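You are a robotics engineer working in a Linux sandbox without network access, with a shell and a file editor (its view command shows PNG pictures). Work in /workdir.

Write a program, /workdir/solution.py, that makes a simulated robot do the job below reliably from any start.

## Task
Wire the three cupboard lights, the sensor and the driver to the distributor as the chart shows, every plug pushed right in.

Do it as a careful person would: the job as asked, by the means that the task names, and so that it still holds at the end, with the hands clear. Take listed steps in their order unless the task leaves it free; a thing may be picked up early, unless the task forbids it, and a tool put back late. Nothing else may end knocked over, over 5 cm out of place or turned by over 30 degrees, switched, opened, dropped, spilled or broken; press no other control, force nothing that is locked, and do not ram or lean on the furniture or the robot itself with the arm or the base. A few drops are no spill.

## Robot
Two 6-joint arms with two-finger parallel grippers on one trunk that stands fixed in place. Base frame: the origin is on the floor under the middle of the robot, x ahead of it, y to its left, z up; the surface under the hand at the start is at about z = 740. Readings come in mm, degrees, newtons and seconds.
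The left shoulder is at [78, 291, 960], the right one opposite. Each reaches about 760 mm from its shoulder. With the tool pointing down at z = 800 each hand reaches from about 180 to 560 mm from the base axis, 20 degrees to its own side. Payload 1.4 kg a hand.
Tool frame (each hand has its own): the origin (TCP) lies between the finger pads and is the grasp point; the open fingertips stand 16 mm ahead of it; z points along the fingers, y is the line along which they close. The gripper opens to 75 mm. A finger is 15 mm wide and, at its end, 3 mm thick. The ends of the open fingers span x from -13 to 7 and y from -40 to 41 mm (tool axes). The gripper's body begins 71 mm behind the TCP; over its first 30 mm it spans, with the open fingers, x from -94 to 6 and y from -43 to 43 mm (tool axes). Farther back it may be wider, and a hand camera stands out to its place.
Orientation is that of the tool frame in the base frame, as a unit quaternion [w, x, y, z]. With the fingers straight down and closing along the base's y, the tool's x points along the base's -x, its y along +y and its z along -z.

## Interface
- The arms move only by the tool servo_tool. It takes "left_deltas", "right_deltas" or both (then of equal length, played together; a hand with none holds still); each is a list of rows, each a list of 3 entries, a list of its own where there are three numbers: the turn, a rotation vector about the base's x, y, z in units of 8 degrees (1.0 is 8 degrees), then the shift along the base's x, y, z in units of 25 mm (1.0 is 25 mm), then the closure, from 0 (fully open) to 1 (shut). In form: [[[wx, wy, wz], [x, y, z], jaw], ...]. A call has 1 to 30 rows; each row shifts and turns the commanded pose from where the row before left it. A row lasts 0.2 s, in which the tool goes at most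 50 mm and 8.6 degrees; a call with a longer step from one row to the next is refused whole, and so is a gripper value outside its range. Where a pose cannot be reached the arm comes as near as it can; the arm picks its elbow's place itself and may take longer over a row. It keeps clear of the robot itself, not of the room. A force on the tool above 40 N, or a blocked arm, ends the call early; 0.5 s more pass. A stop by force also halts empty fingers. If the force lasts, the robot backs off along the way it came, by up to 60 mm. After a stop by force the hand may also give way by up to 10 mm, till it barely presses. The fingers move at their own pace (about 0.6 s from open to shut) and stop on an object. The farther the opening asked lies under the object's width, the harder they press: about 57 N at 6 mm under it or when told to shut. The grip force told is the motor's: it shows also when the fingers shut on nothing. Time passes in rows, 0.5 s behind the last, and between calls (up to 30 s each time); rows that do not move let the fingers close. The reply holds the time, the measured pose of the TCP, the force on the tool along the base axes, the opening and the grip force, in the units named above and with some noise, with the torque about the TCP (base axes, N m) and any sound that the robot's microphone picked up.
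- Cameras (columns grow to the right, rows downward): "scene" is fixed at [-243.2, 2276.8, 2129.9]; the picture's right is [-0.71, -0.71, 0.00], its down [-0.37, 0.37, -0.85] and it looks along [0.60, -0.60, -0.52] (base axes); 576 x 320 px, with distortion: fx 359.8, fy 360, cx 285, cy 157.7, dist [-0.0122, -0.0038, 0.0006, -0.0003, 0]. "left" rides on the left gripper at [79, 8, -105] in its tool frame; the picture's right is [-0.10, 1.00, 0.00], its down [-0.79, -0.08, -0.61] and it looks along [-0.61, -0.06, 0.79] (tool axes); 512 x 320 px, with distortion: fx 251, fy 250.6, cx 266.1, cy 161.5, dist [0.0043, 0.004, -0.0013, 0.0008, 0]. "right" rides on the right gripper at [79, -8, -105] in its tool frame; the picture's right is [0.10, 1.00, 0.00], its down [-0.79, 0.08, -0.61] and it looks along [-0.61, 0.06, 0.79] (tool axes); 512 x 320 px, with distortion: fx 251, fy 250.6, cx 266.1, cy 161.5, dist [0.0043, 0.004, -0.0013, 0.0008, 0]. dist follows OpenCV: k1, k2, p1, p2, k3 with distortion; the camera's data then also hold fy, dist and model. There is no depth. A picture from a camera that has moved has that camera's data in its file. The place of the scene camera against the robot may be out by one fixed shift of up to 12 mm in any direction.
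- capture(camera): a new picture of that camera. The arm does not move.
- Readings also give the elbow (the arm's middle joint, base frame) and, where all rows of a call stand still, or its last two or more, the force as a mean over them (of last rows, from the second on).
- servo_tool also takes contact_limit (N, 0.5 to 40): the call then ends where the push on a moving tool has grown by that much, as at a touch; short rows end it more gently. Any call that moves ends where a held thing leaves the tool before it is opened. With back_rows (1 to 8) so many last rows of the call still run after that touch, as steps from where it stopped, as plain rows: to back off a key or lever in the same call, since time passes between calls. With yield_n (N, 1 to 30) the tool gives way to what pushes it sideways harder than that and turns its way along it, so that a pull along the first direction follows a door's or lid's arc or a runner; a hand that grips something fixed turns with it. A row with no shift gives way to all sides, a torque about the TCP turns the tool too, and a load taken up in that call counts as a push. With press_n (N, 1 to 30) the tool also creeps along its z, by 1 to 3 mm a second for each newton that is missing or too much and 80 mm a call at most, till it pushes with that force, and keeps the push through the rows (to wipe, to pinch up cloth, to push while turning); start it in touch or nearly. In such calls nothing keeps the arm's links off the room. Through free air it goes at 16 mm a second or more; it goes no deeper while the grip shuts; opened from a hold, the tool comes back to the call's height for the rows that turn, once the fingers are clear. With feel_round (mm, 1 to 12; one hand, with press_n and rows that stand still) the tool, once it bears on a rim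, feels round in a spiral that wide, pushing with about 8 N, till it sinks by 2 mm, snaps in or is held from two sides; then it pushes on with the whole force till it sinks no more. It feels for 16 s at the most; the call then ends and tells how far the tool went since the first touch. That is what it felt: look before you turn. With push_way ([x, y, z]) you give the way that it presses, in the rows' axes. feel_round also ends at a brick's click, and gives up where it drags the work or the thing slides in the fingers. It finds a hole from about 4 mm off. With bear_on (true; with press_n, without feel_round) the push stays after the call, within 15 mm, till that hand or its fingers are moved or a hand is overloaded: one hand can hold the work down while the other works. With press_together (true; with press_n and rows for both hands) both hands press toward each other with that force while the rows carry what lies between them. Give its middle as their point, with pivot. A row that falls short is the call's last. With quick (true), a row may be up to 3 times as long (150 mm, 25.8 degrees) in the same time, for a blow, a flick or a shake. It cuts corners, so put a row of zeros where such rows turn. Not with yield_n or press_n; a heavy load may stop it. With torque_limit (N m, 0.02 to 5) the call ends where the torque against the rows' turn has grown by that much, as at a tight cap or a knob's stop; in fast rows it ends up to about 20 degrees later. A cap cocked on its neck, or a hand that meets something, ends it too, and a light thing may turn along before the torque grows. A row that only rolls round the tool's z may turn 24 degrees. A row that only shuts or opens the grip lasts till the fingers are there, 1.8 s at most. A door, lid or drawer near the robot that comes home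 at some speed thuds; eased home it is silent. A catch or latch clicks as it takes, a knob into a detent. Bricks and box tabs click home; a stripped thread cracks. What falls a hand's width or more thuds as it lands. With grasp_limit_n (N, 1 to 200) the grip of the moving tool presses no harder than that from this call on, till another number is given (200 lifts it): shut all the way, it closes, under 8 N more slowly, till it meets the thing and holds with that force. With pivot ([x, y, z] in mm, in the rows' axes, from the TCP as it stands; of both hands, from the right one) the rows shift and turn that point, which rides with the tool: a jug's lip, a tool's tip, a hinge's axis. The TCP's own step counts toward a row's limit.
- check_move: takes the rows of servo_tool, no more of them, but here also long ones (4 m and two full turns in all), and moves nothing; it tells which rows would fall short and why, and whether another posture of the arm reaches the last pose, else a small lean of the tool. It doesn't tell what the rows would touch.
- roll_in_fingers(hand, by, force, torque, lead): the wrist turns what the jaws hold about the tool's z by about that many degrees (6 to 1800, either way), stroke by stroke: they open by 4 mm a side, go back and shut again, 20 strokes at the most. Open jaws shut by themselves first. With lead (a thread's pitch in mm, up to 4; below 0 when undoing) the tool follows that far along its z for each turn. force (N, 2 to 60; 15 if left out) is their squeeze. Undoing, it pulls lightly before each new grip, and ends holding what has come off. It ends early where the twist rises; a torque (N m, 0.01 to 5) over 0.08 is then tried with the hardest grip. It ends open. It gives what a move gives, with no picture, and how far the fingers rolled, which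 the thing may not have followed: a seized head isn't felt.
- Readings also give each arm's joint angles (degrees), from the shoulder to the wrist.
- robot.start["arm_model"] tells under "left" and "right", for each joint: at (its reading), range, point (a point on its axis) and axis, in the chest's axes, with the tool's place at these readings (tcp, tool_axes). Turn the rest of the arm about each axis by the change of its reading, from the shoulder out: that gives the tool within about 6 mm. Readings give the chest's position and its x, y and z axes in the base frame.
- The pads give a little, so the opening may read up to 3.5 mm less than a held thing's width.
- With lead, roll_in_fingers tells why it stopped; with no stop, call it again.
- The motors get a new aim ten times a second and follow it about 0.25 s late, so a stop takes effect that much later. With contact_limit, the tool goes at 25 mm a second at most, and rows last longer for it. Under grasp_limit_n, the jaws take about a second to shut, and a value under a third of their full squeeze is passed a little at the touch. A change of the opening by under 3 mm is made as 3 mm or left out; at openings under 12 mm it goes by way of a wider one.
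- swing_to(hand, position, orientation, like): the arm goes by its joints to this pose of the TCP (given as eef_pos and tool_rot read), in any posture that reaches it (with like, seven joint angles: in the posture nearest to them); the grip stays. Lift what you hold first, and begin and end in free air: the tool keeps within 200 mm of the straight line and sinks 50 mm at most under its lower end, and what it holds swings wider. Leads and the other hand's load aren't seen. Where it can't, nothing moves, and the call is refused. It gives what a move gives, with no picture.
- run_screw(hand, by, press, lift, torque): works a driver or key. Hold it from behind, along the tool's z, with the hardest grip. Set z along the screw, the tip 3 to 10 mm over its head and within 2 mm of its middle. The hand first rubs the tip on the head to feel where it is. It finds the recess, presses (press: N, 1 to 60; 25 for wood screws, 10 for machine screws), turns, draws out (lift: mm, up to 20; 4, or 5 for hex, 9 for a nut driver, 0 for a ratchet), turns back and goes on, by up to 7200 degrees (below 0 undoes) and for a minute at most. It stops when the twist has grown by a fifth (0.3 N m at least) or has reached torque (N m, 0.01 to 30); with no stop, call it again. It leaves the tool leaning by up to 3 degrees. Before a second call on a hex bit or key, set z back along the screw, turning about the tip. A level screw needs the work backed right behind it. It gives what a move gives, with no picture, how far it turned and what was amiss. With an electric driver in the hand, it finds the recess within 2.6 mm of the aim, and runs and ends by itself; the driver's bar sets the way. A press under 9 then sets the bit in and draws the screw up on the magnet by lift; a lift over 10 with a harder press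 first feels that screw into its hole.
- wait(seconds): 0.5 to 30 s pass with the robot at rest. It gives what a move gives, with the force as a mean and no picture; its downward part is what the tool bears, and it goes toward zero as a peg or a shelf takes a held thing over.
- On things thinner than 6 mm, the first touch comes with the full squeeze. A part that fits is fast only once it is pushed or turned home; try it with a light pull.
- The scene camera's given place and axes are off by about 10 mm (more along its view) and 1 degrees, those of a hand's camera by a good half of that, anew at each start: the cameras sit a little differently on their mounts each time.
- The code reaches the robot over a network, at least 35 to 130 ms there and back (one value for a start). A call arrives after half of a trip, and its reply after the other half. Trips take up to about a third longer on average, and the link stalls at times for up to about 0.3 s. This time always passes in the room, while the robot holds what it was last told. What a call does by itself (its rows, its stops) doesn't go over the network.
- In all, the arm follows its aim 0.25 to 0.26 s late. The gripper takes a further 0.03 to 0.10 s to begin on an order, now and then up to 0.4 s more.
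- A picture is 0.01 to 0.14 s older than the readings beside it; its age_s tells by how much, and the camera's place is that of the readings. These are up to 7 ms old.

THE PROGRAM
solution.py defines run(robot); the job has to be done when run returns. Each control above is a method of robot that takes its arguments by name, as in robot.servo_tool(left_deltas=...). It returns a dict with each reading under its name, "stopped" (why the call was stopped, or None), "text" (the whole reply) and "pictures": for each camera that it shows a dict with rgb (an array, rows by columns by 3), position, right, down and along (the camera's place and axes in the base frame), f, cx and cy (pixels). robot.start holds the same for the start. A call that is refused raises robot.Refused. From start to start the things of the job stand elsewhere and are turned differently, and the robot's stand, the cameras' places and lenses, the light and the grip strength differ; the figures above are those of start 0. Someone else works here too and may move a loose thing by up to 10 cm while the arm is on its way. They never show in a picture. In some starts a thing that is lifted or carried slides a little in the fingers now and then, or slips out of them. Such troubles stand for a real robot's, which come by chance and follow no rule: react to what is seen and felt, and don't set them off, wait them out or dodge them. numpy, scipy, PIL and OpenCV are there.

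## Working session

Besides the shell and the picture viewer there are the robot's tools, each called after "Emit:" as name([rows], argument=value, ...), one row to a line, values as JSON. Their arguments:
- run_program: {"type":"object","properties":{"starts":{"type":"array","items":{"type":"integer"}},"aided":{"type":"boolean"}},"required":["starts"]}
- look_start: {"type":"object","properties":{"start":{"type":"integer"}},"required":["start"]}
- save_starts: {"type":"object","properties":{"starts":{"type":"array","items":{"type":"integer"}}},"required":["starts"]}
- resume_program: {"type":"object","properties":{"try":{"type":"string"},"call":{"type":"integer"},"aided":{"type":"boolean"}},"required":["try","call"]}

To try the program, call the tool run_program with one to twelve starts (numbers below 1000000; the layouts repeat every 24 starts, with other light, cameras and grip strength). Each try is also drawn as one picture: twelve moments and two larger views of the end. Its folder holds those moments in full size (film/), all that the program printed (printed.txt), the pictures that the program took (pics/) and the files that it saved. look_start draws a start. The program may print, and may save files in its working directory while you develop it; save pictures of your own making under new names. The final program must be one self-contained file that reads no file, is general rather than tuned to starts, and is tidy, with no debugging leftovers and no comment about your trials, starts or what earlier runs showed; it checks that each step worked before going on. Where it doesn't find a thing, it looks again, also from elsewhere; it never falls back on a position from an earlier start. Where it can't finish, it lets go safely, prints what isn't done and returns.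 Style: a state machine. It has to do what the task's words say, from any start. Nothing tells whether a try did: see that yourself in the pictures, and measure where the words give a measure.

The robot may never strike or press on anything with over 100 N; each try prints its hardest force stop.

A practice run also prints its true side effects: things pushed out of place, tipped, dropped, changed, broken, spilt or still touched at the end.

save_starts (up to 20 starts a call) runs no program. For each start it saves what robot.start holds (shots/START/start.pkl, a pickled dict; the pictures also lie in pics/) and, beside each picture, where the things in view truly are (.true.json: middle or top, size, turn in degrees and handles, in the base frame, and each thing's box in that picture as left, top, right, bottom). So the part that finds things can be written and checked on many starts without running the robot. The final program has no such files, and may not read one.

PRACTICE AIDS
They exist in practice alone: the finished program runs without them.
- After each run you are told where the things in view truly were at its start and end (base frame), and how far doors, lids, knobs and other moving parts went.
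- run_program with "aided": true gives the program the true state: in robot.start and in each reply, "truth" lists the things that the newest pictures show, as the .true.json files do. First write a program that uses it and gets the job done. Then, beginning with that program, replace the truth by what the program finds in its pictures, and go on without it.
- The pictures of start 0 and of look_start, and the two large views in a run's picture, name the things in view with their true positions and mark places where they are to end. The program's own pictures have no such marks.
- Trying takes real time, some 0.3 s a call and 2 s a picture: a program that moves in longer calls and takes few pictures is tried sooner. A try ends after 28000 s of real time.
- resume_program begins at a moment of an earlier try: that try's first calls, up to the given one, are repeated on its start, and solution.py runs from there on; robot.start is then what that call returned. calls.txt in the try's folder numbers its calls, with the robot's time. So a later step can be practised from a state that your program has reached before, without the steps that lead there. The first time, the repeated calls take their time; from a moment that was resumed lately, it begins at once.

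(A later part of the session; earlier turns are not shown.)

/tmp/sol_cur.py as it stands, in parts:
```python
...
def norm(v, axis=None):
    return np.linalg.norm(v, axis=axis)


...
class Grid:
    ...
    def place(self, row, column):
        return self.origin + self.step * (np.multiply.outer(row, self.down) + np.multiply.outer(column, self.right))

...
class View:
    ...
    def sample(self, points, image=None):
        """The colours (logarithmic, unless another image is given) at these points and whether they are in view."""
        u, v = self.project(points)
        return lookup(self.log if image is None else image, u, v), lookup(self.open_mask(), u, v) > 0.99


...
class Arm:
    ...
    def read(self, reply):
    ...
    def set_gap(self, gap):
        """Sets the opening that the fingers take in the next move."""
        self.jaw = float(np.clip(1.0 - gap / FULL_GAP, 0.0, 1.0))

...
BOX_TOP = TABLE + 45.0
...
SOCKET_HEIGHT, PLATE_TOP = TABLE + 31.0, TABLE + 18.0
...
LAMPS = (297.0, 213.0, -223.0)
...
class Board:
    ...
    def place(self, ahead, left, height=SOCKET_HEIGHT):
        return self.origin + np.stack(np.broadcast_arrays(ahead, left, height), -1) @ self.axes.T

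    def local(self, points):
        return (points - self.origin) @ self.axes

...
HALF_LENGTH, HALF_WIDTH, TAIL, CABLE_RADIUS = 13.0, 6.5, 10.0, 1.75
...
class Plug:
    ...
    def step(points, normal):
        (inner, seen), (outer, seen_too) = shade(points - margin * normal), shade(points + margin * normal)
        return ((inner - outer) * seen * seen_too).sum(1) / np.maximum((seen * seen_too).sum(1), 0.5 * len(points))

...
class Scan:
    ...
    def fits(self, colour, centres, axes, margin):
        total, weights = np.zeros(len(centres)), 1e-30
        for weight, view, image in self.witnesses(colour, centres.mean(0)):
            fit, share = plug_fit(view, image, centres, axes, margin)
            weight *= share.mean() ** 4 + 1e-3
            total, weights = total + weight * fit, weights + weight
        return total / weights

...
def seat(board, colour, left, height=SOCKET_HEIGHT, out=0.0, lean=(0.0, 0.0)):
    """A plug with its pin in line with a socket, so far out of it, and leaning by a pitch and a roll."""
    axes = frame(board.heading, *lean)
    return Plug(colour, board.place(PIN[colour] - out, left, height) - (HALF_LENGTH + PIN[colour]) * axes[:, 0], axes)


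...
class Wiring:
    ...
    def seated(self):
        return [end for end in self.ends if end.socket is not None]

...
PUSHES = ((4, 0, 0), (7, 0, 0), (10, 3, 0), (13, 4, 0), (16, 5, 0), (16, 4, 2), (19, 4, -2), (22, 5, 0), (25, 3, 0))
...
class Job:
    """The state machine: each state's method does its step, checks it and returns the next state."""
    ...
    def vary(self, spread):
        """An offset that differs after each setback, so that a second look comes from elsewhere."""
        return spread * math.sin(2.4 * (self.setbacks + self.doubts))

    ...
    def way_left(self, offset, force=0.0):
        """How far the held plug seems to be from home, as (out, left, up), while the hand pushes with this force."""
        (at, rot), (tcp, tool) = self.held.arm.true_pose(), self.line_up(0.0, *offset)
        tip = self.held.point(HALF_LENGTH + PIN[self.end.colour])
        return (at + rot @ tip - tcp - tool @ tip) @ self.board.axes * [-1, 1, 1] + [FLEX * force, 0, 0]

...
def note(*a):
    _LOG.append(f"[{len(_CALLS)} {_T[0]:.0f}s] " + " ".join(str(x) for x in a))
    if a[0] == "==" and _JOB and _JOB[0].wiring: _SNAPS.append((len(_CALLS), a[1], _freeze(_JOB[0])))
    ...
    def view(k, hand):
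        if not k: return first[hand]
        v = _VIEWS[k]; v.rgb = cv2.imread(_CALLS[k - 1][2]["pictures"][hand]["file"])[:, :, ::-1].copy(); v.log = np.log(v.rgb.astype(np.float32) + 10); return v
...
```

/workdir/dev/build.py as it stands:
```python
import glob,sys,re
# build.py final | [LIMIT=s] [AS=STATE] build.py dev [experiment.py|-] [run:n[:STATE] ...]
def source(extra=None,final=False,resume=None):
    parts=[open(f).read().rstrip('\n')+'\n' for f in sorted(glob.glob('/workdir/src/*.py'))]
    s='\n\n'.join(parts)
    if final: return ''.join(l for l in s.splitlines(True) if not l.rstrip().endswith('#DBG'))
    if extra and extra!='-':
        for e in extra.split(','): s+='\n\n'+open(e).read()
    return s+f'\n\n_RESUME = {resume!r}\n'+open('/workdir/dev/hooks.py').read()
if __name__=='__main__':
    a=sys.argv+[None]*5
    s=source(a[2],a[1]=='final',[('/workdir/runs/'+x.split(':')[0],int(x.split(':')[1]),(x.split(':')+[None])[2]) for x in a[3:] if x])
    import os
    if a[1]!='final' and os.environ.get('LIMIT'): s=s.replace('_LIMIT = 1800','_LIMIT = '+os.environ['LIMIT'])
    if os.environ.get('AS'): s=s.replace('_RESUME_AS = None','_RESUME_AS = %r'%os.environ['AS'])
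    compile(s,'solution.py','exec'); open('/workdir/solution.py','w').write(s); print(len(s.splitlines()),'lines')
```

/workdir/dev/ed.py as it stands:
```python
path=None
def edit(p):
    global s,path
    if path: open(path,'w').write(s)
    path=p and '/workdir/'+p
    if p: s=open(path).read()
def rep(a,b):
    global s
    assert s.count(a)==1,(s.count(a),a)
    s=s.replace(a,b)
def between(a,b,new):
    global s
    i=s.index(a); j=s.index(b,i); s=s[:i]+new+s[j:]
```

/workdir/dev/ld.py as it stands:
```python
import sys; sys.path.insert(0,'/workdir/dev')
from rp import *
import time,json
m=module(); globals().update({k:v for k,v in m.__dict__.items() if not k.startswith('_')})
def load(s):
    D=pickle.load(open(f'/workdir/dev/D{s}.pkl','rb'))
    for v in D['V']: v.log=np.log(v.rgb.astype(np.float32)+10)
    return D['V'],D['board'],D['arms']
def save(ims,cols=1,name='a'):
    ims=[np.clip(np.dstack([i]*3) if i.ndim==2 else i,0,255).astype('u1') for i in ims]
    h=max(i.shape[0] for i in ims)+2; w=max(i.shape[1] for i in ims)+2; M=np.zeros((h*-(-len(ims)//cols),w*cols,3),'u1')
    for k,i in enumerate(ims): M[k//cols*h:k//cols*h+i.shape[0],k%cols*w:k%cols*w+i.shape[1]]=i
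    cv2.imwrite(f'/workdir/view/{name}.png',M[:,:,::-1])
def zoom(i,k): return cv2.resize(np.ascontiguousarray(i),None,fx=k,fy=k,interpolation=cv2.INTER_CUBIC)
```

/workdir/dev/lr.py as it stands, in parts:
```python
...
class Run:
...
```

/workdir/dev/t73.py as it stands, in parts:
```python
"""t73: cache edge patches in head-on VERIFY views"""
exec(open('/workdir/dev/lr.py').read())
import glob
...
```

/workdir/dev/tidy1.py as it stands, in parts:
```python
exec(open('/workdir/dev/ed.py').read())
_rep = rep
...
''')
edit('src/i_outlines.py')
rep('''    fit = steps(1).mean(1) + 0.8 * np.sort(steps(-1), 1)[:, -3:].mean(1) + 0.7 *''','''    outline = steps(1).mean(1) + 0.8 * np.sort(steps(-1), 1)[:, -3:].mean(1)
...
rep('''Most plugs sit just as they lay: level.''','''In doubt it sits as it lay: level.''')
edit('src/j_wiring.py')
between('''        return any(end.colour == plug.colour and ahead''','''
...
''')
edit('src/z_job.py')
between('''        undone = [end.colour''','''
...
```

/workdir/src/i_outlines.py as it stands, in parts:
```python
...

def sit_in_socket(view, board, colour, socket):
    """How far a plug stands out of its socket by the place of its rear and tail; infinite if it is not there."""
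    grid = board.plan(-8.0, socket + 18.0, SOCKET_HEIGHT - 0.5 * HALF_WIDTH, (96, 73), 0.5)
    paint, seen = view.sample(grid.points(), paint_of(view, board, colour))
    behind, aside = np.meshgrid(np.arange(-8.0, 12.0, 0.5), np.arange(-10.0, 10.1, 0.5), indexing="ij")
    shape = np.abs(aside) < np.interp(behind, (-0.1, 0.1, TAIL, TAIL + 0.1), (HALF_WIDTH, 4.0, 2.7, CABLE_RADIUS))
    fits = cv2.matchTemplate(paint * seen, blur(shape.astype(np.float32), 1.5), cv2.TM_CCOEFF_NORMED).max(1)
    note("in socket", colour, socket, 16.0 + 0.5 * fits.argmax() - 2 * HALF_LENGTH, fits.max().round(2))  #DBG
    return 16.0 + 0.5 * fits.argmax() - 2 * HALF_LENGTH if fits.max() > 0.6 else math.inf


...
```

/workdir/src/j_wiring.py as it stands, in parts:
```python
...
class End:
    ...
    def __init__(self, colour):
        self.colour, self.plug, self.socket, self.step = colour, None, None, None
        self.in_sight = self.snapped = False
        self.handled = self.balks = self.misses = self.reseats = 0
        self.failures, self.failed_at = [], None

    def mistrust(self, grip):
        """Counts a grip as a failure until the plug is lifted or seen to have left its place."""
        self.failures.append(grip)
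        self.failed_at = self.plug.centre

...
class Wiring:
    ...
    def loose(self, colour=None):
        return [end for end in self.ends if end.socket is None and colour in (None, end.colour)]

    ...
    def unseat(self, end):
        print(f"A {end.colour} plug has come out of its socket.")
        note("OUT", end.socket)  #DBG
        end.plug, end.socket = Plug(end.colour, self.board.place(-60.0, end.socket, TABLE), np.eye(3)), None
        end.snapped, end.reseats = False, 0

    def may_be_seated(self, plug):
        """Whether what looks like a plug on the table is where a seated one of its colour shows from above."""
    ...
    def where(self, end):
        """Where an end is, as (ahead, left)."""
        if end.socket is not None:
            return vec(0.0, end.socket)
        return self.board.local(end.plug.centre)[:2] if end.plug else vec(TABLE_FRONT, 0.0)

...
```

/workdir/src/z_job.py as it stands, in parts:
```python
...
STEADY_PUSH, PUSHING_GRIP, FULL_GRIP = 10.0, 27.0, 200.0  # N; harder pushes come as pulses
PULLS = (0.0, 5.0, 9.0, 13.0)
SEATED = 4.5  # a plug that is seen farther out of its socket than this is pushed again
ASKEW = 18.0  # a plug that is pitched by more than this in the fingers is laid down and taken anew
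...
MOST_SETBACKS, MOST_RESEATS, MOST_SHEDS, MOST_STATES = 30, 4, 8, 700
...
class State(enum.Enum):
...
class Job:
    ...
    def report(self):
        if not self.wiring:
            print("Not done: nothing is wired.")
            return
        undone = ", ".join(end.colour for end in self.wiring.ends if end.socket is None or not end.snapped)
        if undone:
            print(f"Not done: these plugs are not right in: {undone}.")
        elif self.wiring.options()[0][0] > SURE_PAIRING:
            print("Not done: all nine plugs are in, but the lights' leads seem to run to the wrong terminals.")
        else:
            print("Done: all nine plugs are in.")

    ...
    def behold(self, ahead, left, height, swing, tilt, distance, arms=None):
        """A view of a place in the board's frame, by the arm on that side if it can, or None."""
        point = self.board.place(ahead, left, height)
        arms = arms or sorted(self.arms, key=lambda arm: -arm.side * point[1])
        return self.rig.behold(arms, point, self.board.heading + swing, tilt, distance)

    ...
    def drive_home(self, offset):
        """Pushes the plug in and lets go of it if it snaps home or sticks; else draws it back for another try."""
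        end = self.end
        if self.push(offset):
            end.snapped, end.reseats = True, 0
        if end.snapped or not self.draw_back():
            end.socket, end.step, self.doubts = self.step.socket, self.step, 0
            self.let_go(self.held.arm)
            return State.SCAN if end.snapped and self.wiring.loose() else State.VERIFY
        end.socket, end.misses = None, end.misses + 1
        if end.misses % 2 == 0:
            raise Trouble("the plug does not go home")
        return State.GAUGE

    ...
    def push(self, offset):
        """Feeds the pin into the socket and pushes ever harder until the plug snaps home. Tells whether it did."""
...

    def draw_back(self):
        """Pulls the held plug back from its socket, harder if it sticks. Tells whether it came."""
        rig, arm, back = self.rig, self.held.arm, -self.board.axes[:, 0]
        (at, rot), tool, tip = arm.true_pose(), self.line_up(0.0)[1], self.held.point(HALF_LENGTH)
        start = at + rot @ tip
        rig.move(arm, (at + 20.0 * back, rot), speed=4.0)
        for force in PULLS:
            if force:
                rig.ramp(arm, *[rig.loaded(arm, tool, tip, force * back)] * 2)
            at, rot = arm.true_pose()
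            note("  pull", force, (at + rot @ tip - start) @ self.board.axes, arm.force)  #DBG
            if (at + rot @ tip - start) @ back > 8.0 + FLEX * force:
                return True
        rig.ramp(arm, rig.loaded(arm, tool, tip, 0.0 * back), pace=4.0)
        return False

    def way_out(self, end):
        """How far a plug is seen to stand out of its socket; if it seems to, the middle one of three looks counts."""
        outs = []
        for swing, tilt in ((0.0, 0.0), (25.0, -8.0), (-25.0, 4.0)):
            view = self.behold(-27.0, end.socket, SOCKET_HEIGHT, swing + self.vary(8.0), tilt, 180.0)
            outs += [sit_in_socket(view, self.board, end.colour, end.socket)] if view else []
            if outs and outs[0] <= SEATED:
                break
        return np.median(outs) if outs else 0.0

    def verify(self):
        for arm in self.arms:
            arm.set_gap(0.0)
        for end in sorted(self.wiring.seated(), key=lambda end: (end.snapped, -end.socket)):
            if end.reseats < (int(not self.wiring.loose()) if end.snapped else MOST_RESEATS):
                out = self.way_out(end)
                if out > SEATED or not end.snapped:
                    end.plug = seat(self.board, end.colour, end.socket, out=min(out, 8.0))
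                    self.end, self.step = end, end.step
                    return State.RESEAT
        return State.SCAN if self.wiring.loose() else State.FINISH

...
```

```bash
cd /workdir; cat > /tmp/e1.py <<'EOF'
exec(open('/workdir/dev/ed.py').read())
edit('src/i_outlines.py')
rep('''def sit_in_socket(view, board, colour, socket):
    """How far a plug stands out of its socket by the place of its rear and tail; infinite if it is not there."""
''','''def gap_at_nose(view, board, socket):
    """The gap between a plug and its socket by the edges of their tops, or None if the view does not show both well."""
    ahead, eye = np.arange(-18.0, 6.0, 0.25), board.local(view.eye) - [0.0, socket, SOCKET_HEIGHT]
    top, top_seen = view.sample(board.place(ahead[:, None], socket + np.arange(-3, 4), SOCKET_HEIGHT + HALF_WIDTH))
    box, box_seen = view.sample(board.place(ahead[:, None], socket + np.arange(-20, 21), BOX_TOP))
    box = box.mean(2)[:, box_seen[ahead > -6.0].all(0)]
    if eye[2] < 0.65 * norm(eye) or not top_seen[ahead < 3.0].all() or box.shape[1] < 8:
        return None

    def edge(profile, first):
        slope = ndimage.gaussian_filter1d(profile, 2.5, order=1)
        return ahead[np.where((ahead >= first) & (ahead <= 3.0), slope, -np.inf).argmax()]

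    unlike = norm(top.mean(1) - np.median(top[ahead < -9.0], (0, 1)), 1)
    rounding = -0.35 if socket in LAMPS else 0.65
    return edge(np.median(box, 1), -3.5) - edge(unlike, -9.0) - rounding


def sit_in_socket(view, board, colour, socket):
    """How far a plug stands out of its socket at the least; infinite if it is not there.

    The place of its rear and tail tells that roughly; a small gap is measured at its nose.
    """
''')
rep('''    note("in socket", colour, socket, 16.0 + 0.5 * fits.argmax() - 2 * HALF_LENGTH, fits.max().round(2))  #DBG
    return 16.0 + 0.5 * fits.argmax() - 2 * HALF_LENGTH if fits.max() > 0.6 else math.inf
''','''    rough = 16.0 + 0.5 * fits.argmax() - 2 * HALF_LENGTH if fits.max() > 0.6 else math.inf
    gap = gap_at_nose(view, board, socket)
    note("in socket", colour, socket, rough, fits.max().round(2), "gap", gap and round(gap, 2))  #DBG
    return rough - 3.0 if gap is None or rough > 7.0 else gap
''')
edit('src/j_wiring.py')
rep('''        self.in_sight = self.snapped = False
''','''        self.in_sight = self.snapped = self.gapes = False
''')
rep('''        end.snapped, end.reseats = False, 0

    def may''','''        end.snapped, end.reseats = False, 0

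    def may''')
rep('''    def mistrust(self, grip):''','''    def is_home(self):
        return self.socket is not None and self.snapped and not self.gapes

    def mistrust(self, grip):''')
edit('src/z_job.py')
rep('''PULLS = (0.0, 5.0, 9.0, 13.0)
SEATED = 4.5  #''','''PULLS, HARD_PULLS = (0.0, 5.0, 9.0, 13.0), (16.0, 19.0)  # N; the hard ones only if pushing again has not helped
SEATED = 1.4  #''')
rep('''if end.socket is None or not end.snapped)''','''if not end.is_home())''')
rep('''        if self.push(offset):
            end.snapped, end.reseats = True, 0
        if end.snapped or not self.draw_back():
''','''        if self.push(offset):
            end.snapped, end.gapes, end.reseats = True, False, 0
        if end.snapped or not self.draw_back(PULLS + HARD_PULLS if end.reseats else PULLS):
''')
rep('''        end.socket, end.misses = None, end.misses + 1
        if end.misses % 2 == 0:
''','''        was_stuck, end.socket, end.reseats, end.misses = end.reseats, None, 0, end.misses + 1
        if was_stuck or end.misses % 2 == 0:
''')
rep('''    def draw_back(self):''','''    def draw_back(self, pulls):''')
rep('''        for force in PULLS:''','''        for force in pulls:''')
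rep('''self.behold(-27.0, end.socket,''','''self.behold(-12.0, end.socket,''')
rep('''            if end.reseats < (int(not self.wiring.loose()) if end.snapped else MOST_RESEATS):
                out = self.way_out(end)
                if out > SEATED or not end.snapped:
                    end.plug = seat(self.board, end.colour, end.socket, out=min(out, 8.0))
                    self.end, self.step = end, end.step
                    return State.RESEAT
''','''            if end.snapped and self.wiring.loose():
                break
            out = self.way_out(end)
            end.gapes = out > SEATED
            if not end.is_home() and end.reseats < (2 if end.snapped else MOST_RESEATS):
                end.plug = seat(self.board, end.colour, end.socket, out=np.clip(out, 0.0, 8.0))
                self.end, self.step = end, end.step
                return State.RESEAT
''')
edit(None)
EOF
python3 /tmp/e1.py && LIMIT=3000 python3 dev/build.py dev; ls dev/x*.py dev/e*.py 2>/dev/null | tail -8; grep -n "== VERIFY" runs/058_start2{82,85,89}/log.txt
```

```text
2583 lines
dev/exp7.py
dev/exp8.py
dev/exp_body.py
dev/exp_ring.py
dev/explib.py
dev/x_hang.py
dev/x_hook.py
dev/x_jam.py
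runs/058_start282/log.txt:417:[659 1118s] == VERIFY
runs/058_start285/log.txt:451:[706 1148s] == VERIFY
runs/058_start289/log.txt:472:[754 1210s] == VERIFY
```

```bash
cd /workdir; cat > dev/x_short.py <<'EOF'
# experiment: stop the pushes early, then only measure
_push = Job.push
def _short(self, offset):
    global PUSHES
    whole = PUSHES; PUSHES = whole[:2 if self.step.socket in (297., 80., -16., -80., -223.) else 3]
    try: heard = _push(self, offset)
    finally: PUSHES = whole
    out = self.way_left(offset)
    note("SHORT", self.step.socket, heard, out)
    return heard or (out[0] < 9.0 and norm(out[1:]) < 5.0)
Job.push = _short
def _verify(self):
    for arm in self.arms: arm.set_gap(0.0)
    for end in sorted(self.wiring.seated(), key=lambda end: -end.socket):
        outs = []
        for swing, tilt in ((0.0, 0.0), (25.0, -8.0), (-25.0, 4.0)):
            view = self.behold(-12.0, end.socket, SOCKET_HEIGHT, swing + self.vary(8.0), tilt, 180.0)
            outs += [sit_in_socket(view, self.board, end.colour, end.socket)] if view else []
        print(end.socket, np.round(outs, 1))
    return State.FINISH
Job.verify = _verify
EOF
for s in 282 285 289; do grep -m1 "== CHOOSE" runs/058_start$s/log.txt; done; python3 dev/unused.py | tail -1
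```

```text
[85 120s] == CHOOSE
[92 123s] == CHOOSE
[92 122s] == CHOOSE
long: [424, 576, 916, 1281, 1678, 1818, 1847, 2121, 2137, 2175, 2477, 2484, 2487, 2490, 2494, 2498, 2506, 2530, 2538, 2546, 2560, 2561, 2570, 2582]
```

```bash
cd /workdir; LIMIT=3000 python3 dev/build.py dev dev/x_short.py 058_start282:85:CHOOSE 058_start285:92:CHOOSE 058_start289:92:CHOOSE
```

```text
2606 lines
```

Emit:
resume_program(try="058_start282", call=85)

```text
start 282: the program ran to its end; ended at 1189 s after 645 calls; force stops 0; side effects: none; picture: runs/061_start282/film.png
truly, at the start (base frame, mm): white lead middle [330.0, 193.0, 743.0]; white plug middle [336.0, 428.0, 746.0], turned 180.0 degrees; white plug middle [327.0, -42.0, 746.0], turned 118.0 degrees; white lead middle [306.0, 107.0, 742.0]; white plug middle [343.0, 340.0, 746.0], turned -161.0 degrees; white plug middle [282.0, -127.0, 746.0], turned 64.0 degrees; white lead middle [429.0, 124.0, 742.0]; white plug middle [448.0, 360.0, 746.0], turned -119.0 degrees; white plug middle [411.0, -111.0, 746.0], turned 63.0 degrees; black lead middle [440.0, 107.0, 743.0]; black plug middle [450.0, 260.0, 746.0], turned 141.0 degrees; black plug middle [426.0, -47.0, 746.0], turned -113.0 degrees; red lead middle [438.0, -192.0, 747.0]; red plug middle [361.0, -211.0, 746.0], turned 52.0 degrees; blue rag middle [38.0, -629.0, 843.0], its own corners [[143.0, -509.0, 843.0], [-75.0, -523.0, 844.0], [-62.0, -742.0, 843.0], [155.0, -729.0, 844.0]], 100% lying open
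truly, at the end (base frame, mm): white lead middle [369.0, 157.0, 756.0]; white plug middle [462.0, 12.0, 770.0], turned -2.0 degrees; white lead middle [361.0, -71.0, 752.0]; white plug middle [468.0, -20.0, 771.0], turned 90.0 degrees; white plug middle [462.0, -195.0, 771.0], turned -79.0 degrees; white lead middle [349.0, 177.0, 752.0]; white plug middle [463.0, 76.0, 771.0], turned 132.0 degrees; black plug middle [465.0, 108.0, 771.0], turned 30.0 degrees; red lead middle [402.0, -84.0, 757.0]; red plug middle [461.0, -52.0, 772.0], turned -179.0 degrees; blue rag middle [38.0, -629.0, 843.0], its own corners [[143.0, -509.0, 843.0], [-75.0, -523.0, 844.0], [-62.0, -742.0, 843.0], [155.0, -729.0, 844.0]], 100% lying open
297.0 [4.1 4.1 3.8]
213.0 [0.4 1.1 0.1]
139.0 [0.4 0.4 0.4]
80.0 [2.1 5.4 5.4]
48.0 [4.6 4.8 4.8]
-16.0 [4.5 6.6 5. ]
-48.0 [ 0.1 -0.4 -0.2]
-80.0 [6.4 6.1 6.1]
-223.0 [5.8 5.6 5.6]
Done: all nine plugs are in.
```

Emit:
resume_program(try="058_start285", call=92)

```text
start 285: the program ran to its end; ended at 1380 s after 786 calls; force stops 0; side effects: none; picture: runs/062_start285/film.png
truly, at the start (base frame, mm): white lead middle [279.0, 136.0, 742.0]; white plug middle [301.0, 371.0, 746.0], turned -89.0 degrees; white plug middle [258.0, -99.0, 746.0], turned 74.0 degrees; white lead middle [319.0, 99.0, 742.0]; white plug middle [334.0, 335.0, 746.0], turned -102.0 degrees; white plug middle [305.0, -136.0, 746.0], turned 67.0 degrees; white lead middle [380.0, 45.0, 742.0]; white plug middle [381.0, 281.0, 746.0], turned -111.0 degrees; white plug middle [378.0, -191.0, 746.0], turned 72.0 degrees; black lead middle [442.0, 26.0, 743.0]; black plug middle [414.0, 176.0, 746.0], turned -102.0 degrees; black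 plug middle [467.0, -126.0, 746.0], turned 111.0 degrees; red lead middle [429.0, -204.0, 747.0]; red plug middle [344.0, -252.0, 746.0], turned 27.0 degrees; wiring chart middle [748.0, 300.0, 872.0], turned -89.0 degrees
truly, at the end (base frame, mm): white lead middle [343.0, -110.0, 754.0]; white plug middle [464.0, -20.0, 771.0], turned 178.0 degrees; white plug middle [462.0, -195.0, 772.0], turned 176.0 degrees; white lead middle [363.0, 161.0, 754.0]; white plug middle [462.0, 323.0, 771.0], turned -124.0 degrees; white plug middle [462.0, 15.0, 772.0], turned -179.0 degrees; white lead middle [431.0, 113.0, 752.0]; white plug middle [464.0, 241.0, 771.0], turned 4.0 degrees; white plug middle [468.0, 76.0, 771.0], turned -79.0 degrees; black lead middle [387.0, 140.0, 755.0]; black plug middle [469.0, 167.0, 771.0], turned -159.0 degrees; black plug middle [465.0, 108.0, 771.0], turned -38.0 degrees; red lead middle [403.0, -86.0, 759.0]; red plug middle [462.0, -52.0, 772.0], turned 177.0 degrees; blue rag middle [38.0, -629.0, 843.0], its own corners [[143.0, -509.0, 843.0], [-75.0, -523.0, 844.0], [-62.0, -742.0, 843.0], [155.0, -729.0, 844.0]], 100% lying open
297.0 [6.1 6.4 5.4]
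213.0 [4.4 4.8 4.1]
139.0 [1.4 2.4 1.4]
80.0 [5.4 1.5 5.6]
48.0 [-0.2  0.6  0.1]
-16.0 [5.6 4.5 5.8]
-48.0 [3.8 4.1 3.8]
-80.0 [5.1 5.6 5.6]
-223.0 [5.4 4.8 5.1]
Done: all nine plugs are in.
```

```bash
cd /workdir; grep -h "== VERIFY\|SHORT\|in socket black" runs/061_start282/log.txt runs/062_start285/log.txt | cut -c1-90
```

```text
[194 310s] SHORT 48.0 False [ 4.19  1.02 -0.19]
[248 396s] SHORT -16.0 False [ 5.37  1.43 -0.64]
[308 497s] SHORT -48.0 True [ 0.93  0.17 -0.48]
[388 640s] SHORT -223.0 False [ 6.84 -0.53 -1.6 ]
[471 788s] SHORT 213.0 True [ 0.73  1.24 -0.77]
[519 866s] SHORT 297.0 False [ 5.09 -0.58  0.14]
[570 951s] SHORT 80.0 False [ 4.12  1.49 -1.78]
[619 1035s] SHORT 139.0 True [-0.45  0.64 -1.64]
[667 1107s] SHORT -80.0 False [ 6.07 -1.42 -0.23]
[672 1112s] == VERIFY
[688 1134s] in socket black 139.0 -1.5 0.98 gap 0.35
[690 1136s] in socket black 139.0 -1.5 0.97 gap 0.35
[692 1139s] in socket black 139.0 -1.5 0.97 gap 0.35
[694 1141s] in socket black 80.0 4.5 0.97 gap 2.1
[696 1143s] in socket black 80.0 3.5 0.98 gap 5.35
[698 1145s] in socket black 80.0 4.5 0.98 gap 5.35
[232 361s] SHORT 48.0 True [ 0.16  0.23 -1.65]
[282 443s] SHORT -16.0 False [ 5.32 -0.27 -0.27]
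[337 540s] SHORT -48.0 False [ 5.96 -0.62  0.83]
[443 715s] SHORT -223.0 False [ 5.03 -0.41 -0.65]
[531 857s] SHORT 213.0 False [ 4.58 -0.9  -1.1 ]
[584 936s] SHORT 297.0 False [ 5.57 -1.7  -0.01]
[706 1136s] SHORT 80.0 False [ 4.69  1.25 -1.3 ]
[754 1214s] SHORT 139.0 True [-0.17  0.34 -1.41]
[804 1290s] SHORT -80.0 False [ 6.03  0.04 -1.3 ]
[809 1296s] == VERIFY
[826 1317s] in socket black 139.0 -1.0 0.97 gap 1.35
[829 1320s] in socket black 139.0 1.5 0.98 gap 2.35
[831 1322s] in socket black 139.0 -1.0 0.97 gap 1.35
[833 1324s] in socket black 80.0 4.0 0.98 gap 5.35
[835 1326s] in socket black 80.0 4.5 0.97 gap None
[837 1329s] in socket black 80.0 3.5 0.97 gap 5.6
```

```bash
cd /workdir; tail -2 runs/061_start282/calls.txt; tail -2 runs/061_start282/log.txt | cut -c1-100; LIMIT=3000 python3 dev/build.py dev - 061_start282:672:VERIFY 062_start285:809:VERIFY
```

```text
729 1185.9 s capture
730 1189.0 s servo_tool
[729 1186s] == FINISH
[730 1189s] cpu 111.85803872 peak MB 316
2583 lines
```

Emit:
resume_program(try="061_start282", call=672)

```text
start 282: the program ran to its end; ended at 1475 s after 244 calls; force stops 0; side effects: none; picture: runs/063_start282/film.png
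truly, at the start (base frame, mm): white lead middle [330.0, 193.0, 743.0]; white plug middle [336.0, 428.0, 746.0], turned 180.0 degrees; white plug middle [327.0, -42.0, 746.0], turned 118.0 degrees; white lead middle [306.0, 107.0, 742.0]; white plug middle [343.0, 340.0, 746.0], turned -161.0 degrees; white plug middle [282.0, -127.0, 746.0], turned 64.0 degrees; white lead middle [429.0, 124.0, 742.0]; white plug middle [448.0, 360.0, 746.0], turned -119.0 degrees; white plug middle [411.0, -111.0, 746.0], turned 63.0 degrees; black lead middle [440.0, 107.0, 743.0]; black plug middle [450.0, 260.0, 746.0], turned 141.0 degrees; black plug middle [426.0, -47.0, 746.0], turned -113.0 degrees; red lead middle [438.0, -192.0, 747.0]; red plug middle [361.0, -211.0, 746.0], turned 52.0 degrees; blue rag middle [38.0, -629.0, 843.0], its own corners [[143.0, -509.0, 843.0], [-75.0, -523.0, 844.0], [-62.0, -742.0, 843.0], [155.0, -729.0, 844.0]], 100% lying open
truly, at the end (base frame, mm): white lead middle [374.0, 159.0, 756.0]; white plug middle [468.0, 12.0, 771.0], turned 139.0 degrees; white lead middle [367.0, -68.0, 753.0]; white plug middle [468.0, -20.0, 771.0], turned 92.0 degrees; white plug middle [468.0, -195.0, 771.0], turned -160.0 degrees; white lead middle [352.0, 176.0, 752.0]; white plug middle [468.0, 76.0, 771.0], turned 164.0 degrees; black lead middle [395.0, 155.0, 756.0]; black plug middle [470.0, 167.0, 771.0], turned 115.0 degrees; black plug middle [470.0, 108.0, 771.0], turned 161.0 degrees; red lead middle [405.0, -83.0, 758.0]; red plug middle [468.0, -52.0, 772.0], turned -173.0 degrees; blue rag middle [38.0, -629.0, 843.0], its own corners [[143.0, -509.0, 843.0], [-75.0, -523.0, 844.0], [-62.0, -742.0, 843.0], [155.0, -729.0,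 844.0]], 100% lying open
Done: all nine plugs are in.
```

Emit:
resume_program(try="062_start285", call=809)

```text
start 285: the program ran to its end; ended at 1946 s after 452 calls; force stops 0; side effects: none; picture: runs/064_start285/film.png
truly, at the start (base frame, mm): white lead middle [279.0, 136.0, 742.0]; white plug middle [301.0, 371.0, 746.0], turned -89.0 degrees; white plug middle [258.0, -99.0, 746.0], turned 74.0 degrees; white lead middle [319.0, 99.0, 742.0]; white plug middle [334.0, 335.0, 746.0], turned -102.0 degrees; white plug middle [305.0, -136.0, 746.0], turned 67.0 degrees; white lead middle [380.0, 45.0, 742.0]; white plug middle [381.0, 281.0, 746.0], turned -111.0 degrees; white plug middle [378.0, -191.0, 746.0], turned 72.0 degrees; black lead middle [442.0, 26.0, 743.0]; black plug middle [414.0, 176.0, 746.0], turned -102.0 degrees; black plug middle [467.0, -126.0, 746.0], turned 111.0 degrees; red lead middle [429.0, -204.0, 747.0]; red plug middle [344.0, -252.0, 746.0], turned 27.0 degrees; wiring chart middle [748.0, 300.0, 872.0], turned -89.0 degrees
truly, at the end (base frame, mm): white lead middle [348.0, -106.0, 754.0]; white plug middle [468.0, -20.0, 771.0], turned 174.0 degrees; white plug middle [468.0, -195.0, 772.0], turned -166.0 degrees; white lead middle [372.0, 165.0, 754.0]; white plug middle [468.0, 325.0, 771.0], turned -31.0 degrees; white plug middle [468.0, 12.0, 772.0], turned 177.0 degrees; white lead middle [434.0, 109.0, 752.0]; white plug middle [468.0, 241.0, 771.0], turned -95.0 degrees; white plug middle [468.0, 76.0, 771.0], turned -45.0 degrees; black lead middle [388.0, 137.0, 758.0]; black plug middle [470.0, 167.0, 771.0], turned -77.0 degrees; black plug middle [470.0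, 108.0, 771.0], turned -167.0 degrees; red lead middle [405.0, -84.0, 759.0]; red plug middle [468.0, -52.0, 772.0], turned 165.0 degrees; blue rag middle [38.0, -629.0, 843.0], its own corners [[143.0, -509.0, 843.0], [-75.0, -523.0, 844.0], [-62.0, -742.0, 843.0], [155.0, -729.0, 844.0]], 100% lying open
A white plug has come out of its socket.
Could not push a plug home again: the fingers did not close on the plug alone.
A white plug has come out of its socket.
A red plug has come out of its socket.
Could not plug it in: the plug does not go home.
Done: all nine plugs are in.
```

```bash
cd /workdir; grep -h "in socket\|eased\|TROUBLE" runs/064_start285/log.txt | awk '/in socket/{printf "%s:%s ", $6, $NF; next} {print "\n" substr($0,1,90)}' | tail -40
```

```text
297.0:6.35 297.0:6.85 297.0:5.85 
[830 1331s]   eased [-0.56  0.73 -0.22] [-4.9  0.   2.5] 12.2 snap
297.0:0.35 213.0:4.35 213.0:None 213.0:3.85 
[857 1368s]   eased [-0.52  0.75  0.8 ] [-1.8  0.7 -3.3] 12.2 snap
297.0:0.35 213.0:0.35 139.0:0.6 80.0:1.1 80.0:None 80.0:1.35 
[892 1411s]   eased [-4.38  0.65  1.25] [-4.3  1.2 -0.2] 11.9 snap
297.0:0.35 213.0:0.35 139.0:0.85 80.0:-0.15 48.0:0.1 -16.0:4.85 -16.0:3.35 -16.0:4.1 
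[922 1442s] TROUBLE RESEAT the fingers did not close on the plug alone
-223.0:3.6 -223.0:-2.15 -223.0:3.85 -80.0:4.85 -80.0:6.85 -80.0:0.85 
[990 1537s]   eased [-13.73   8.45  22.21] [-2.3 -2.5  1.6] 12.2 

[1009 1565s]   eased [-14.08   5.95  17.08] [-1.6 -2.1  0.3] 12.2 

[1010 1567s] TROUBLE INSERT the plug does not go home

[1065 1660s]   eased [-0.76 -0.08 -1.  ] [-4.6  1.5 -1.1] 11.9 snap

[1135 1768s]   eased [-0.18  0.85 -0.34] [-4.6 -0.7 -0.7] 11.9 snap

[1190 1852s]   eased [ 0.97 -0.11 -0.38] [-4.5 -1.6  0.7] 12.2 snap
297.0:0.35 213.0:0.35 139.0:0.6 80.0:-0.4 48.0:-0.15 -16.0:-0.15 -48.0:4.1 -48.0:3.85 -48.0:3.85 
[1232 1909s]   eased [-1.13 -0.39 -0.29] [-2.7 -0.3  0.2] 12.2 snap
297.0:0.35 213.0:0.35 139.0:0.6 80.0:-0.4 48.0:-0.15 -16.0:-0.15 -48.0:-0.15 -80.0:-0.15 -223.0:0.1 
```

```bash
cd /workdir; grep -h "in socket black 80" runs/064_start285/log.txt | head -4; cat > dev/t77.py <<'EOF'
"""t77: add the VERIFY views of runs 061, 062, 064 to the patch cache, with true gaps"""
exec(open('/workdir/dev/lr.py').read())
A=np.arange(-44,14.01,0.25); L=np.arange(-24,24.1,1.0)
TRUE={'061_start282':{297.:4,213.:0,139.:0,80.:5,48.:5,-16.:6,-48.:0,-80.:7,-223.:6},'062_start285':{297.:6,213.:4,139.:1,80.:5,48.:0,-16.:6,-48.:4,-80.:6,-223.:6},'064_start285':{}}
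data=[]; out=[]
for n in TRUE:
    R=Run(n)
    for l in R.log:
        if 'in socket' not in l: continue
        w=l.split(); k,c,s=int(w[0][1:]),w[4],float(w[5]); v=R.view(k)
        a,sa=v.sample(R.board.place(A[:,None],s+L,SOCKET_HEIGHT+HALF_WIDTH)); b,sb=v.sample(R.board.place(A[:,None],s+L,BOX_TOP))
        data.append(dict(run=n,k=k,s=s,c=c,eye=R.board.local(v.eye),a=a.astype('f2'),sa=sa,b=b.astype('f2'),sb=sb,old=float(w[6]),gap=w[-1],true=TRUE[n].get(s)))
        if s==80 and len(out)<10:
            im=255*((np.exp(a)-10).clip(0)/255)**0.7; im=cv2.resize(im.astype('f4'),None,fx=4,fy=1); cv2.putText(im,f"{n[:3]} {k} {w[-1]}",(2,12),0,.45,(255,255,0)); out.append(im)
pickle.dump(data,open('/workdir/dev/t77.pkl','wb')); save(out,5)
EOF
python3 dev/t77.py
```

```text
[870 1380s] in socket black 80.0 9.5 0.98 gap 1.1
[872 1382s] in socket black 80.0 9.0 0.97 gap None
[874 1384s] in socket black 80.0 8.5 0.98 gap 1.35
[905 1423s] in socket black 80.0 -0.5 0.98 gap -0.15
```

View /workdir/view/a.png

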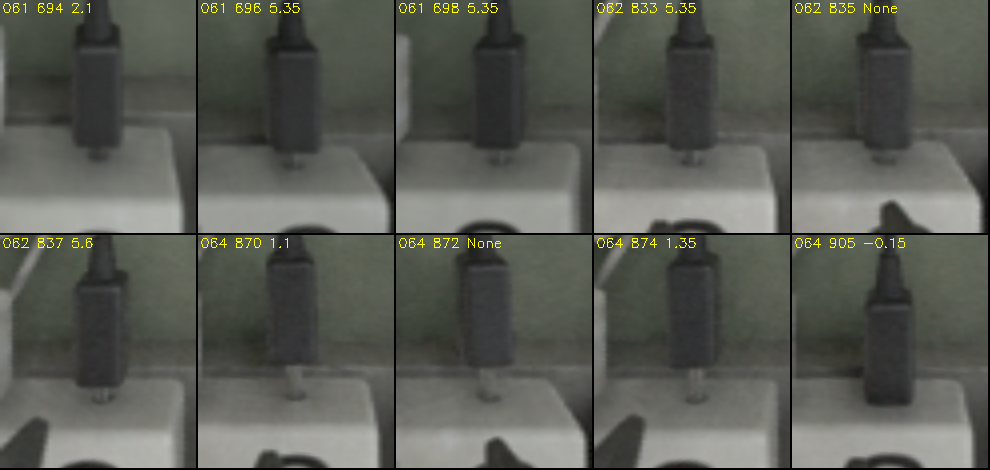

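```bash
cd /workdir; cat > /tmp/e2.py <<'EOF'
exec(open('/workdir/dev/ed.py').read())
edit('src/i_outlines.py')
rep('''    return rough - 3.0 if gap is None or rough > 7.0 else gap
''','''    return rough - 3.0 if gap is None else max(rough - 3.0, gap)
''')
edit(None)
EOF
python3 /tmp/e2.py; cat > dev/x_deaf.py <<'EOF'
# experiment: the snap of a plug is not heard until it has been pulled out once
_push = Job.push
def _deaf(self, offset):
    heard = _push(self, offset)
    return heard and self.end.misses > 0
Job.push = _deaf
EOF
grep "== CHOOSE" runs/058_start289/log.txt | tr '\n' ' '; grep "plan " runs/058_start289/log.txt | awk '{print $1,$4,$(NF>0?0:0)}' | cut -c1-75 | tail -9
```

```text
[92 122s] == CHOOSE [128 190s] == CHOOSE [170 253s] == CHOOSE [223 344s] == CHOOSE [283 435s] == CHOOSE [340 532s] == CHOOSE [373 595s] == CHOOSE [390 631s] == CHOOSE [443 709s] == CHOOSE [476 766s] == CHOOSE [524 849s] == CHOOSE [577 931s] == CHOOSE [628 1015s] == CHOOSE [679 1093s] == CHOOSE [713 1146s] == CHOOSE [528 white [528 864s] plan white [-170.  350.] 84 to 297.0 left cost 0.3 z 
[577 black [577 931s] plan black [-92.   9.] -41 to 80.0 left cost 0.2 z [ 
[581 black [581 945s] plan black [-92.   9.] -38 to 80.0 left cost 0.2 z [ 
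[628 black [628 1015s] plan black [-40. 155.] -23 to 139.0 left cost 0.2 z 
[632 black [632 1028s] plan black [-40. 154.] -22 to 139.0 left cost 0.2 z 
[679 red [679 1093s] plan red [ -51. -155.] 49 to -80.0 right cost 0.2 z [ 
[682 red [682 1105s] plan red [ -50. -156.] 59 to -80.0 right cost 0.2 z [ 
[713 red [713 1146s] plan red [ -49. -143.] 56 to -80.0 right cost 3.3 z [ 
[717 red [717 1159s] plan red [ -49. -144.] 52 to -80.0 right cost 3.4 z [ 
```

```bash
cd /workdir; LIMIT=3000 python3 dev/build.py dev dev/x_deaf.py 058_start289:524:CHOOSE
```

```text
2591 lines
```

Emit:
resume_program(try="058_start289", call=524)

```text
start 289: the program ran to its end; ended at 1727 s after 573 calls; force stops 0; side effects: none; picture: runs/065_start289/film.png
truly, at the start (base frame, mm): white lead middle [304.0, 142.0, 742.0]; white plug middle [313.0, 377.0, 746.0], turned -88.0 degrees; white plug middle [304.0, -93.0, 746.0], turned 80.0 degrees; white lead middle [297.0, 76.0, 743.0]; white plug middle [355.0, 299.0, 746.0], turned -122.0 degrees; white plug middle [266.0, -149.0, 746.0], turned 58.0 degrees; white lead middle [411.0, 117.0, 742.0]; white plug middle [441.0, 352.0, 746.0], turned -110.0 degrees; white plug middle [379.0, -117.0, 746.0], turned 61.0 degrees; black lead middle [419.0, 73.0, 744.0]; black plug middle [402.0, 224.0, 746.0], turned -88.0 degrees; black plug middle [424.0, -79.0, 746.0], turned 136.0 degrees; red lead middle [410.0, -192.0, 747.0]; red plug middle [305.0, -226.0, 746.0], turned 56.0 degrees; manifold leaflet middle [709.0, -160.0, 873.0], turned 90.0 degrees
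truly, at the end (base frame, mm): white lead middle [415.0, 164.0, 774.0]; white plug middle [468.0, 325.0, 771.0], turned 9.0 degrees; white plug middle [468.0, 12.0, 771.0], turned 74.0 degrees; white lead middle [349.0, -103.0, 753.0]; white plug middle [468.0, -20.0, 771.0], turned 79.0 degrees; white plug middle [468.0, -195.0, 772.0], turned 176.0 degrees; white lead middle [429.0, 178.0, 753.0]; white plug middle [468.0, 241.0, 771.0], turned -94.0 degrees; white plug middle [468.0, 76.0, 771.0], turned 178.0 degrees; black lead middle [388.0, 144.0, 757.0]; black plug middle [470.0, 167.0, 771.0], turned 135.0 degrees; black plug middle [470.0, 108.0, 771.0], turned -15.0 degrees; red lead middle [410.0, -77.0, 759.0]; red plug middle [468.0, -52.0, 772.0], turned 168.0 degrees; blue rag middle [38.0, -629.0, 843.0], its own corners [[142.0, -509.0, 843.0], [-75.0, -523.0, 844.0], [-63.0, -742.0, 843.0], [155.0, -729.0, 844.0]], 100% lying open
Could not plug it in: the plug does not go home.
Could not push a plug home again: the plug does not go home.
Could not plug it in: the plug does not go home.
Done: all nine plugs are in.
```

```bash
cd /workdir; grep -h "pull 1\|eased\|TROUBLE\|stopped\|RESEAT" runs/065_start289/log.txt | cut -c1-110 | head -50
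```

```text
[555 901s]   eased [ 1.33  1.34 -0.55] [-5.6 -1.6  2. ] 11.9 snap
[559 908s]   pull 13.0 [-94.11  -4.52 -28.3 ] [ 1.7 -0.3  4.5]
[580 940s]   eased [ 1.29 -0.94 -2.89] [-4.  -0.4 -0.6] 11.9 snap
[634 1027s]   eased [-0.1  -0.03 -1.05] [-5.1  0.9  1.6] 11.9 snap
[638 1034s]   pull 13.0 [-88.61   8.34 -25.96] [ 2.  -0.9  3. ]
[658 1062s]   eased [ 13.5   -0.61 -12.01] [ 0.8 -2.3 -1.4] 11.9 
[660 1066s] TROUBLE INSERT the plug does not go home
[730 1162s]   eased [13.68 -5.21 -9.55] [ 0.3 -0.6 -1.5] 11.9 
[752 1197s]   eased [-0.21  0.49 -2.72] [-4.5  0.5  0.2] 11.6 snap
[805 1279s]   eased [ 0.9   1.15 -1.8 ] [-4.5  0.6  0.6] 11.9 snap
[809 1285s]   pull 13.0 [-7.29 -3.08 -2.69] [15.  -1.  -0.7]
[830 1308s] == RESEAT
[845 1347s]   stopped: stopped in row 17 (left hand): the arm was blocked; the commanded pose is now the measu
[846 1351s]   stopped: stopped in row 16 (left hand): the arm was blocked; the commanded pose is now the measu
[848 1352s]   eased [-4.58  2.42 -0.35] [ 1.2 -0.7  1.2] 11.9 
[852 1359s]   stopped: stopped in row 4 (left hand): the arm was blocked; the commanded pose is now the measur
[852 1359s]   pull 13.0 [-54.9    2.41 -17.67] [-1.2  0.4  0.2]
[852 1359s] TROUBLE RESEAT the plug does not go home
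[910 1448s]   eased [ 0.45 -0.51 -4.15] [-3.4 -0.3 -0.9] 11.6 snap
[958 1516s]   stopped: stopped in row 6 (right hand): the force on the tool changed by as much as was asked; t
[974 1540s]   eased [ 10.64  -7.   -11.64] [ 1.5 -1.9 -0.8] 12.2 
[977 1549s]   stopped: stopped in row 7 (right hand): the force on the tool changed by as much as was asked; t
[980 1556s]   stopped: stopped in row 6 (right hand): the force on the tool changed by as much as was asked; t
[983 1562s]   stopped: stopped in row 6 (right hand): the force on the tool changed by as much as was asked; t
[1001 1591s]   eased [10.72 -5.52 -9.7 ] [ 1.9 -0.2 -0.3] 12.2 
[1003 1594s] TROUBLE INSERT the plug does not go home
[1062 1684s]   eased [ 0.53  0.46 -1.41] [-5.5 -2.1  0.9] 11.9 snap
```

```bash
cd /workdir; sed -i 's/return heard and self.end.misses > 0/return heard and (self.end.misses > 0 or self.end.colour != BLACK)/' dev/x_deaf.py; LIMIT=3600 python3 dev/build.py dev dev/x_deaf.py
```

```text
2591 lines
```

Emit:
run_program(starts=[539])

```text
start 539: the program ran to its end; ended at 1787 s after 1016 calls; force stops 0; side effects: none; picture: runs/066_start539/film.png
truly, at the start (base frame, mm): white lead middle [486.0, -97.0, 742.0]; white plug middle [302.0, -246.0, 746.0], turned 28.0 degrees; white lead middle [571.0, -217.0, 742.0]; white plug middle [407.0, -388.0, 746.0], turned 26.0 degrees; white lead middle [495.0, -194.0, 742.0]; white plug middle [658.0, -23.0, 746.0], turned -153.0 degrees; white plug middle [332.0, -365.0, 746.0], turned 31.0 degrees; black lead middle [559.0, -173.0, 743.0]; black plug middle [668.0, -66.0, 746.0], turned -158.0 degrees; black plug middle [447.0, -278.0, 746.0], turned 55.0 degrees; red lead middle [310.0, -446.0,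 747.0]; manifold leaflet middle [530.0, -615.0, 873.0], turned 45.0 degrees
truly, at the end (base frame, mm): white lead middle [314.0, -319.0, 753.0]; white plug middle [458.0, -345.0, 771.0], turned 5.0 degrees; white plug middle [335.0, -469.0, 771.0], turned -78.0 degrees; white lead middle [488.0, -176.0, 768.0]; white plug middle [643.0, -160.0, 771.0], turned -135.0 degrees; white plug middle [526.0, -278.0, 771.0], turned -159.0 degrees; white lead middle [520.0, -159.0, 751.0]; white plug middle [701.0, -100.0, 771.0], turned 46.0 degrees; white plug middle [481.0, -322.0, 771.0], turned -45.0 degrees; black lead middle [512.0, -177.0, 765.0]; black plug middle [592.0, -215.0, 771.0], turned 107.0 degrees; black plug middle [550.0, -256.0, 771.0], turned -80.0 degrees; red lead middle [367.0, -347.0, 758.0]; red plug middle [436.0, -368.0, 771.0], turned 113.0 degrees; manifold leaflet middle [530.0, -615.0, 873.0], turned 45.0 degrees
Could not push a plug home again: the plug does not go home.
Could not plug it in: the plug does not go home.
Done: all nine plugs are in.
```

```bash
cd /workdir; grep -h "pull 1\|TROUBLE\|stopped\|RESEAT" runs/066_start539/log.txt | cut -c1-110 | head -40; grep -h "in socket" runs/066_start539/log.txt | tail -14 | cut -c1-80; python3 dev/build.py final; python3 dev/unused.py
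```

```text
[719 1302s]   pull 13.0 [-7.77  1.26 -1.68] [ 13.  -10.   -1.5]
[727 1311s] == RESEAT
[753 1364s]   pull 13.0 [-7.47  1.09 -1.58] [ 13.8 -10.2  -0.1]
[754 1365s]   pull 16.0 [-9.85  1.58 -2.2 ] [ 11.6 -11.8   1.3]
[755 1366s]   pull 19.0 [-142.88  -21.08  -25.49] [0.1 0.2 3.8]
[755 1366s] TROUBLE RESEAT the plug does not go home
[883 1578s] TROUBLE INSERT the plug does not go home
[727 1311s] in socket black 80.0 1.5 0.87 gap -0.4
[1001 1773s] in socket white 213.0 -10.0 0.76 gap None
[1003 1775s] in socket black 139.0 -6.0 0.86 gap None
[1005 1777s] in socket black 80.0 1.0 0.91 gap -0.15
[1007 1778s] in socket white 48.0 0.0 0.96 gap 0.35
[1009 1780s] in socket white -16.0 0.5 0.97 gap 0.6
[1011 1782s] in socket white -48.0 0.5 0.96 gap 0.6
[1013 1783s] in socket red -80.0 0.0 0.98 gap -0.4
[1015 1785s] in socket white -223.0 1.0 0.96 gap 0.6
2419 lines
never read: ['PICK', '_', '__bool__', '__init__', 'choose', 'draw', 'finish', 'gauge', 'insert', 'inspect', 'lay', 'pick', 'recover', 'reseat', 'tug', 'verify']
undefined: ['refusal', 'trouble']
long: []
```

```bash
cd /workdir; python3 dev/build.py final; cp solution.py old/final067.py; rm -rf old/src067; cp -r src old/src067; grep -c "DBG\|note(" solution.py
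```

```text
2419 lines
0
```

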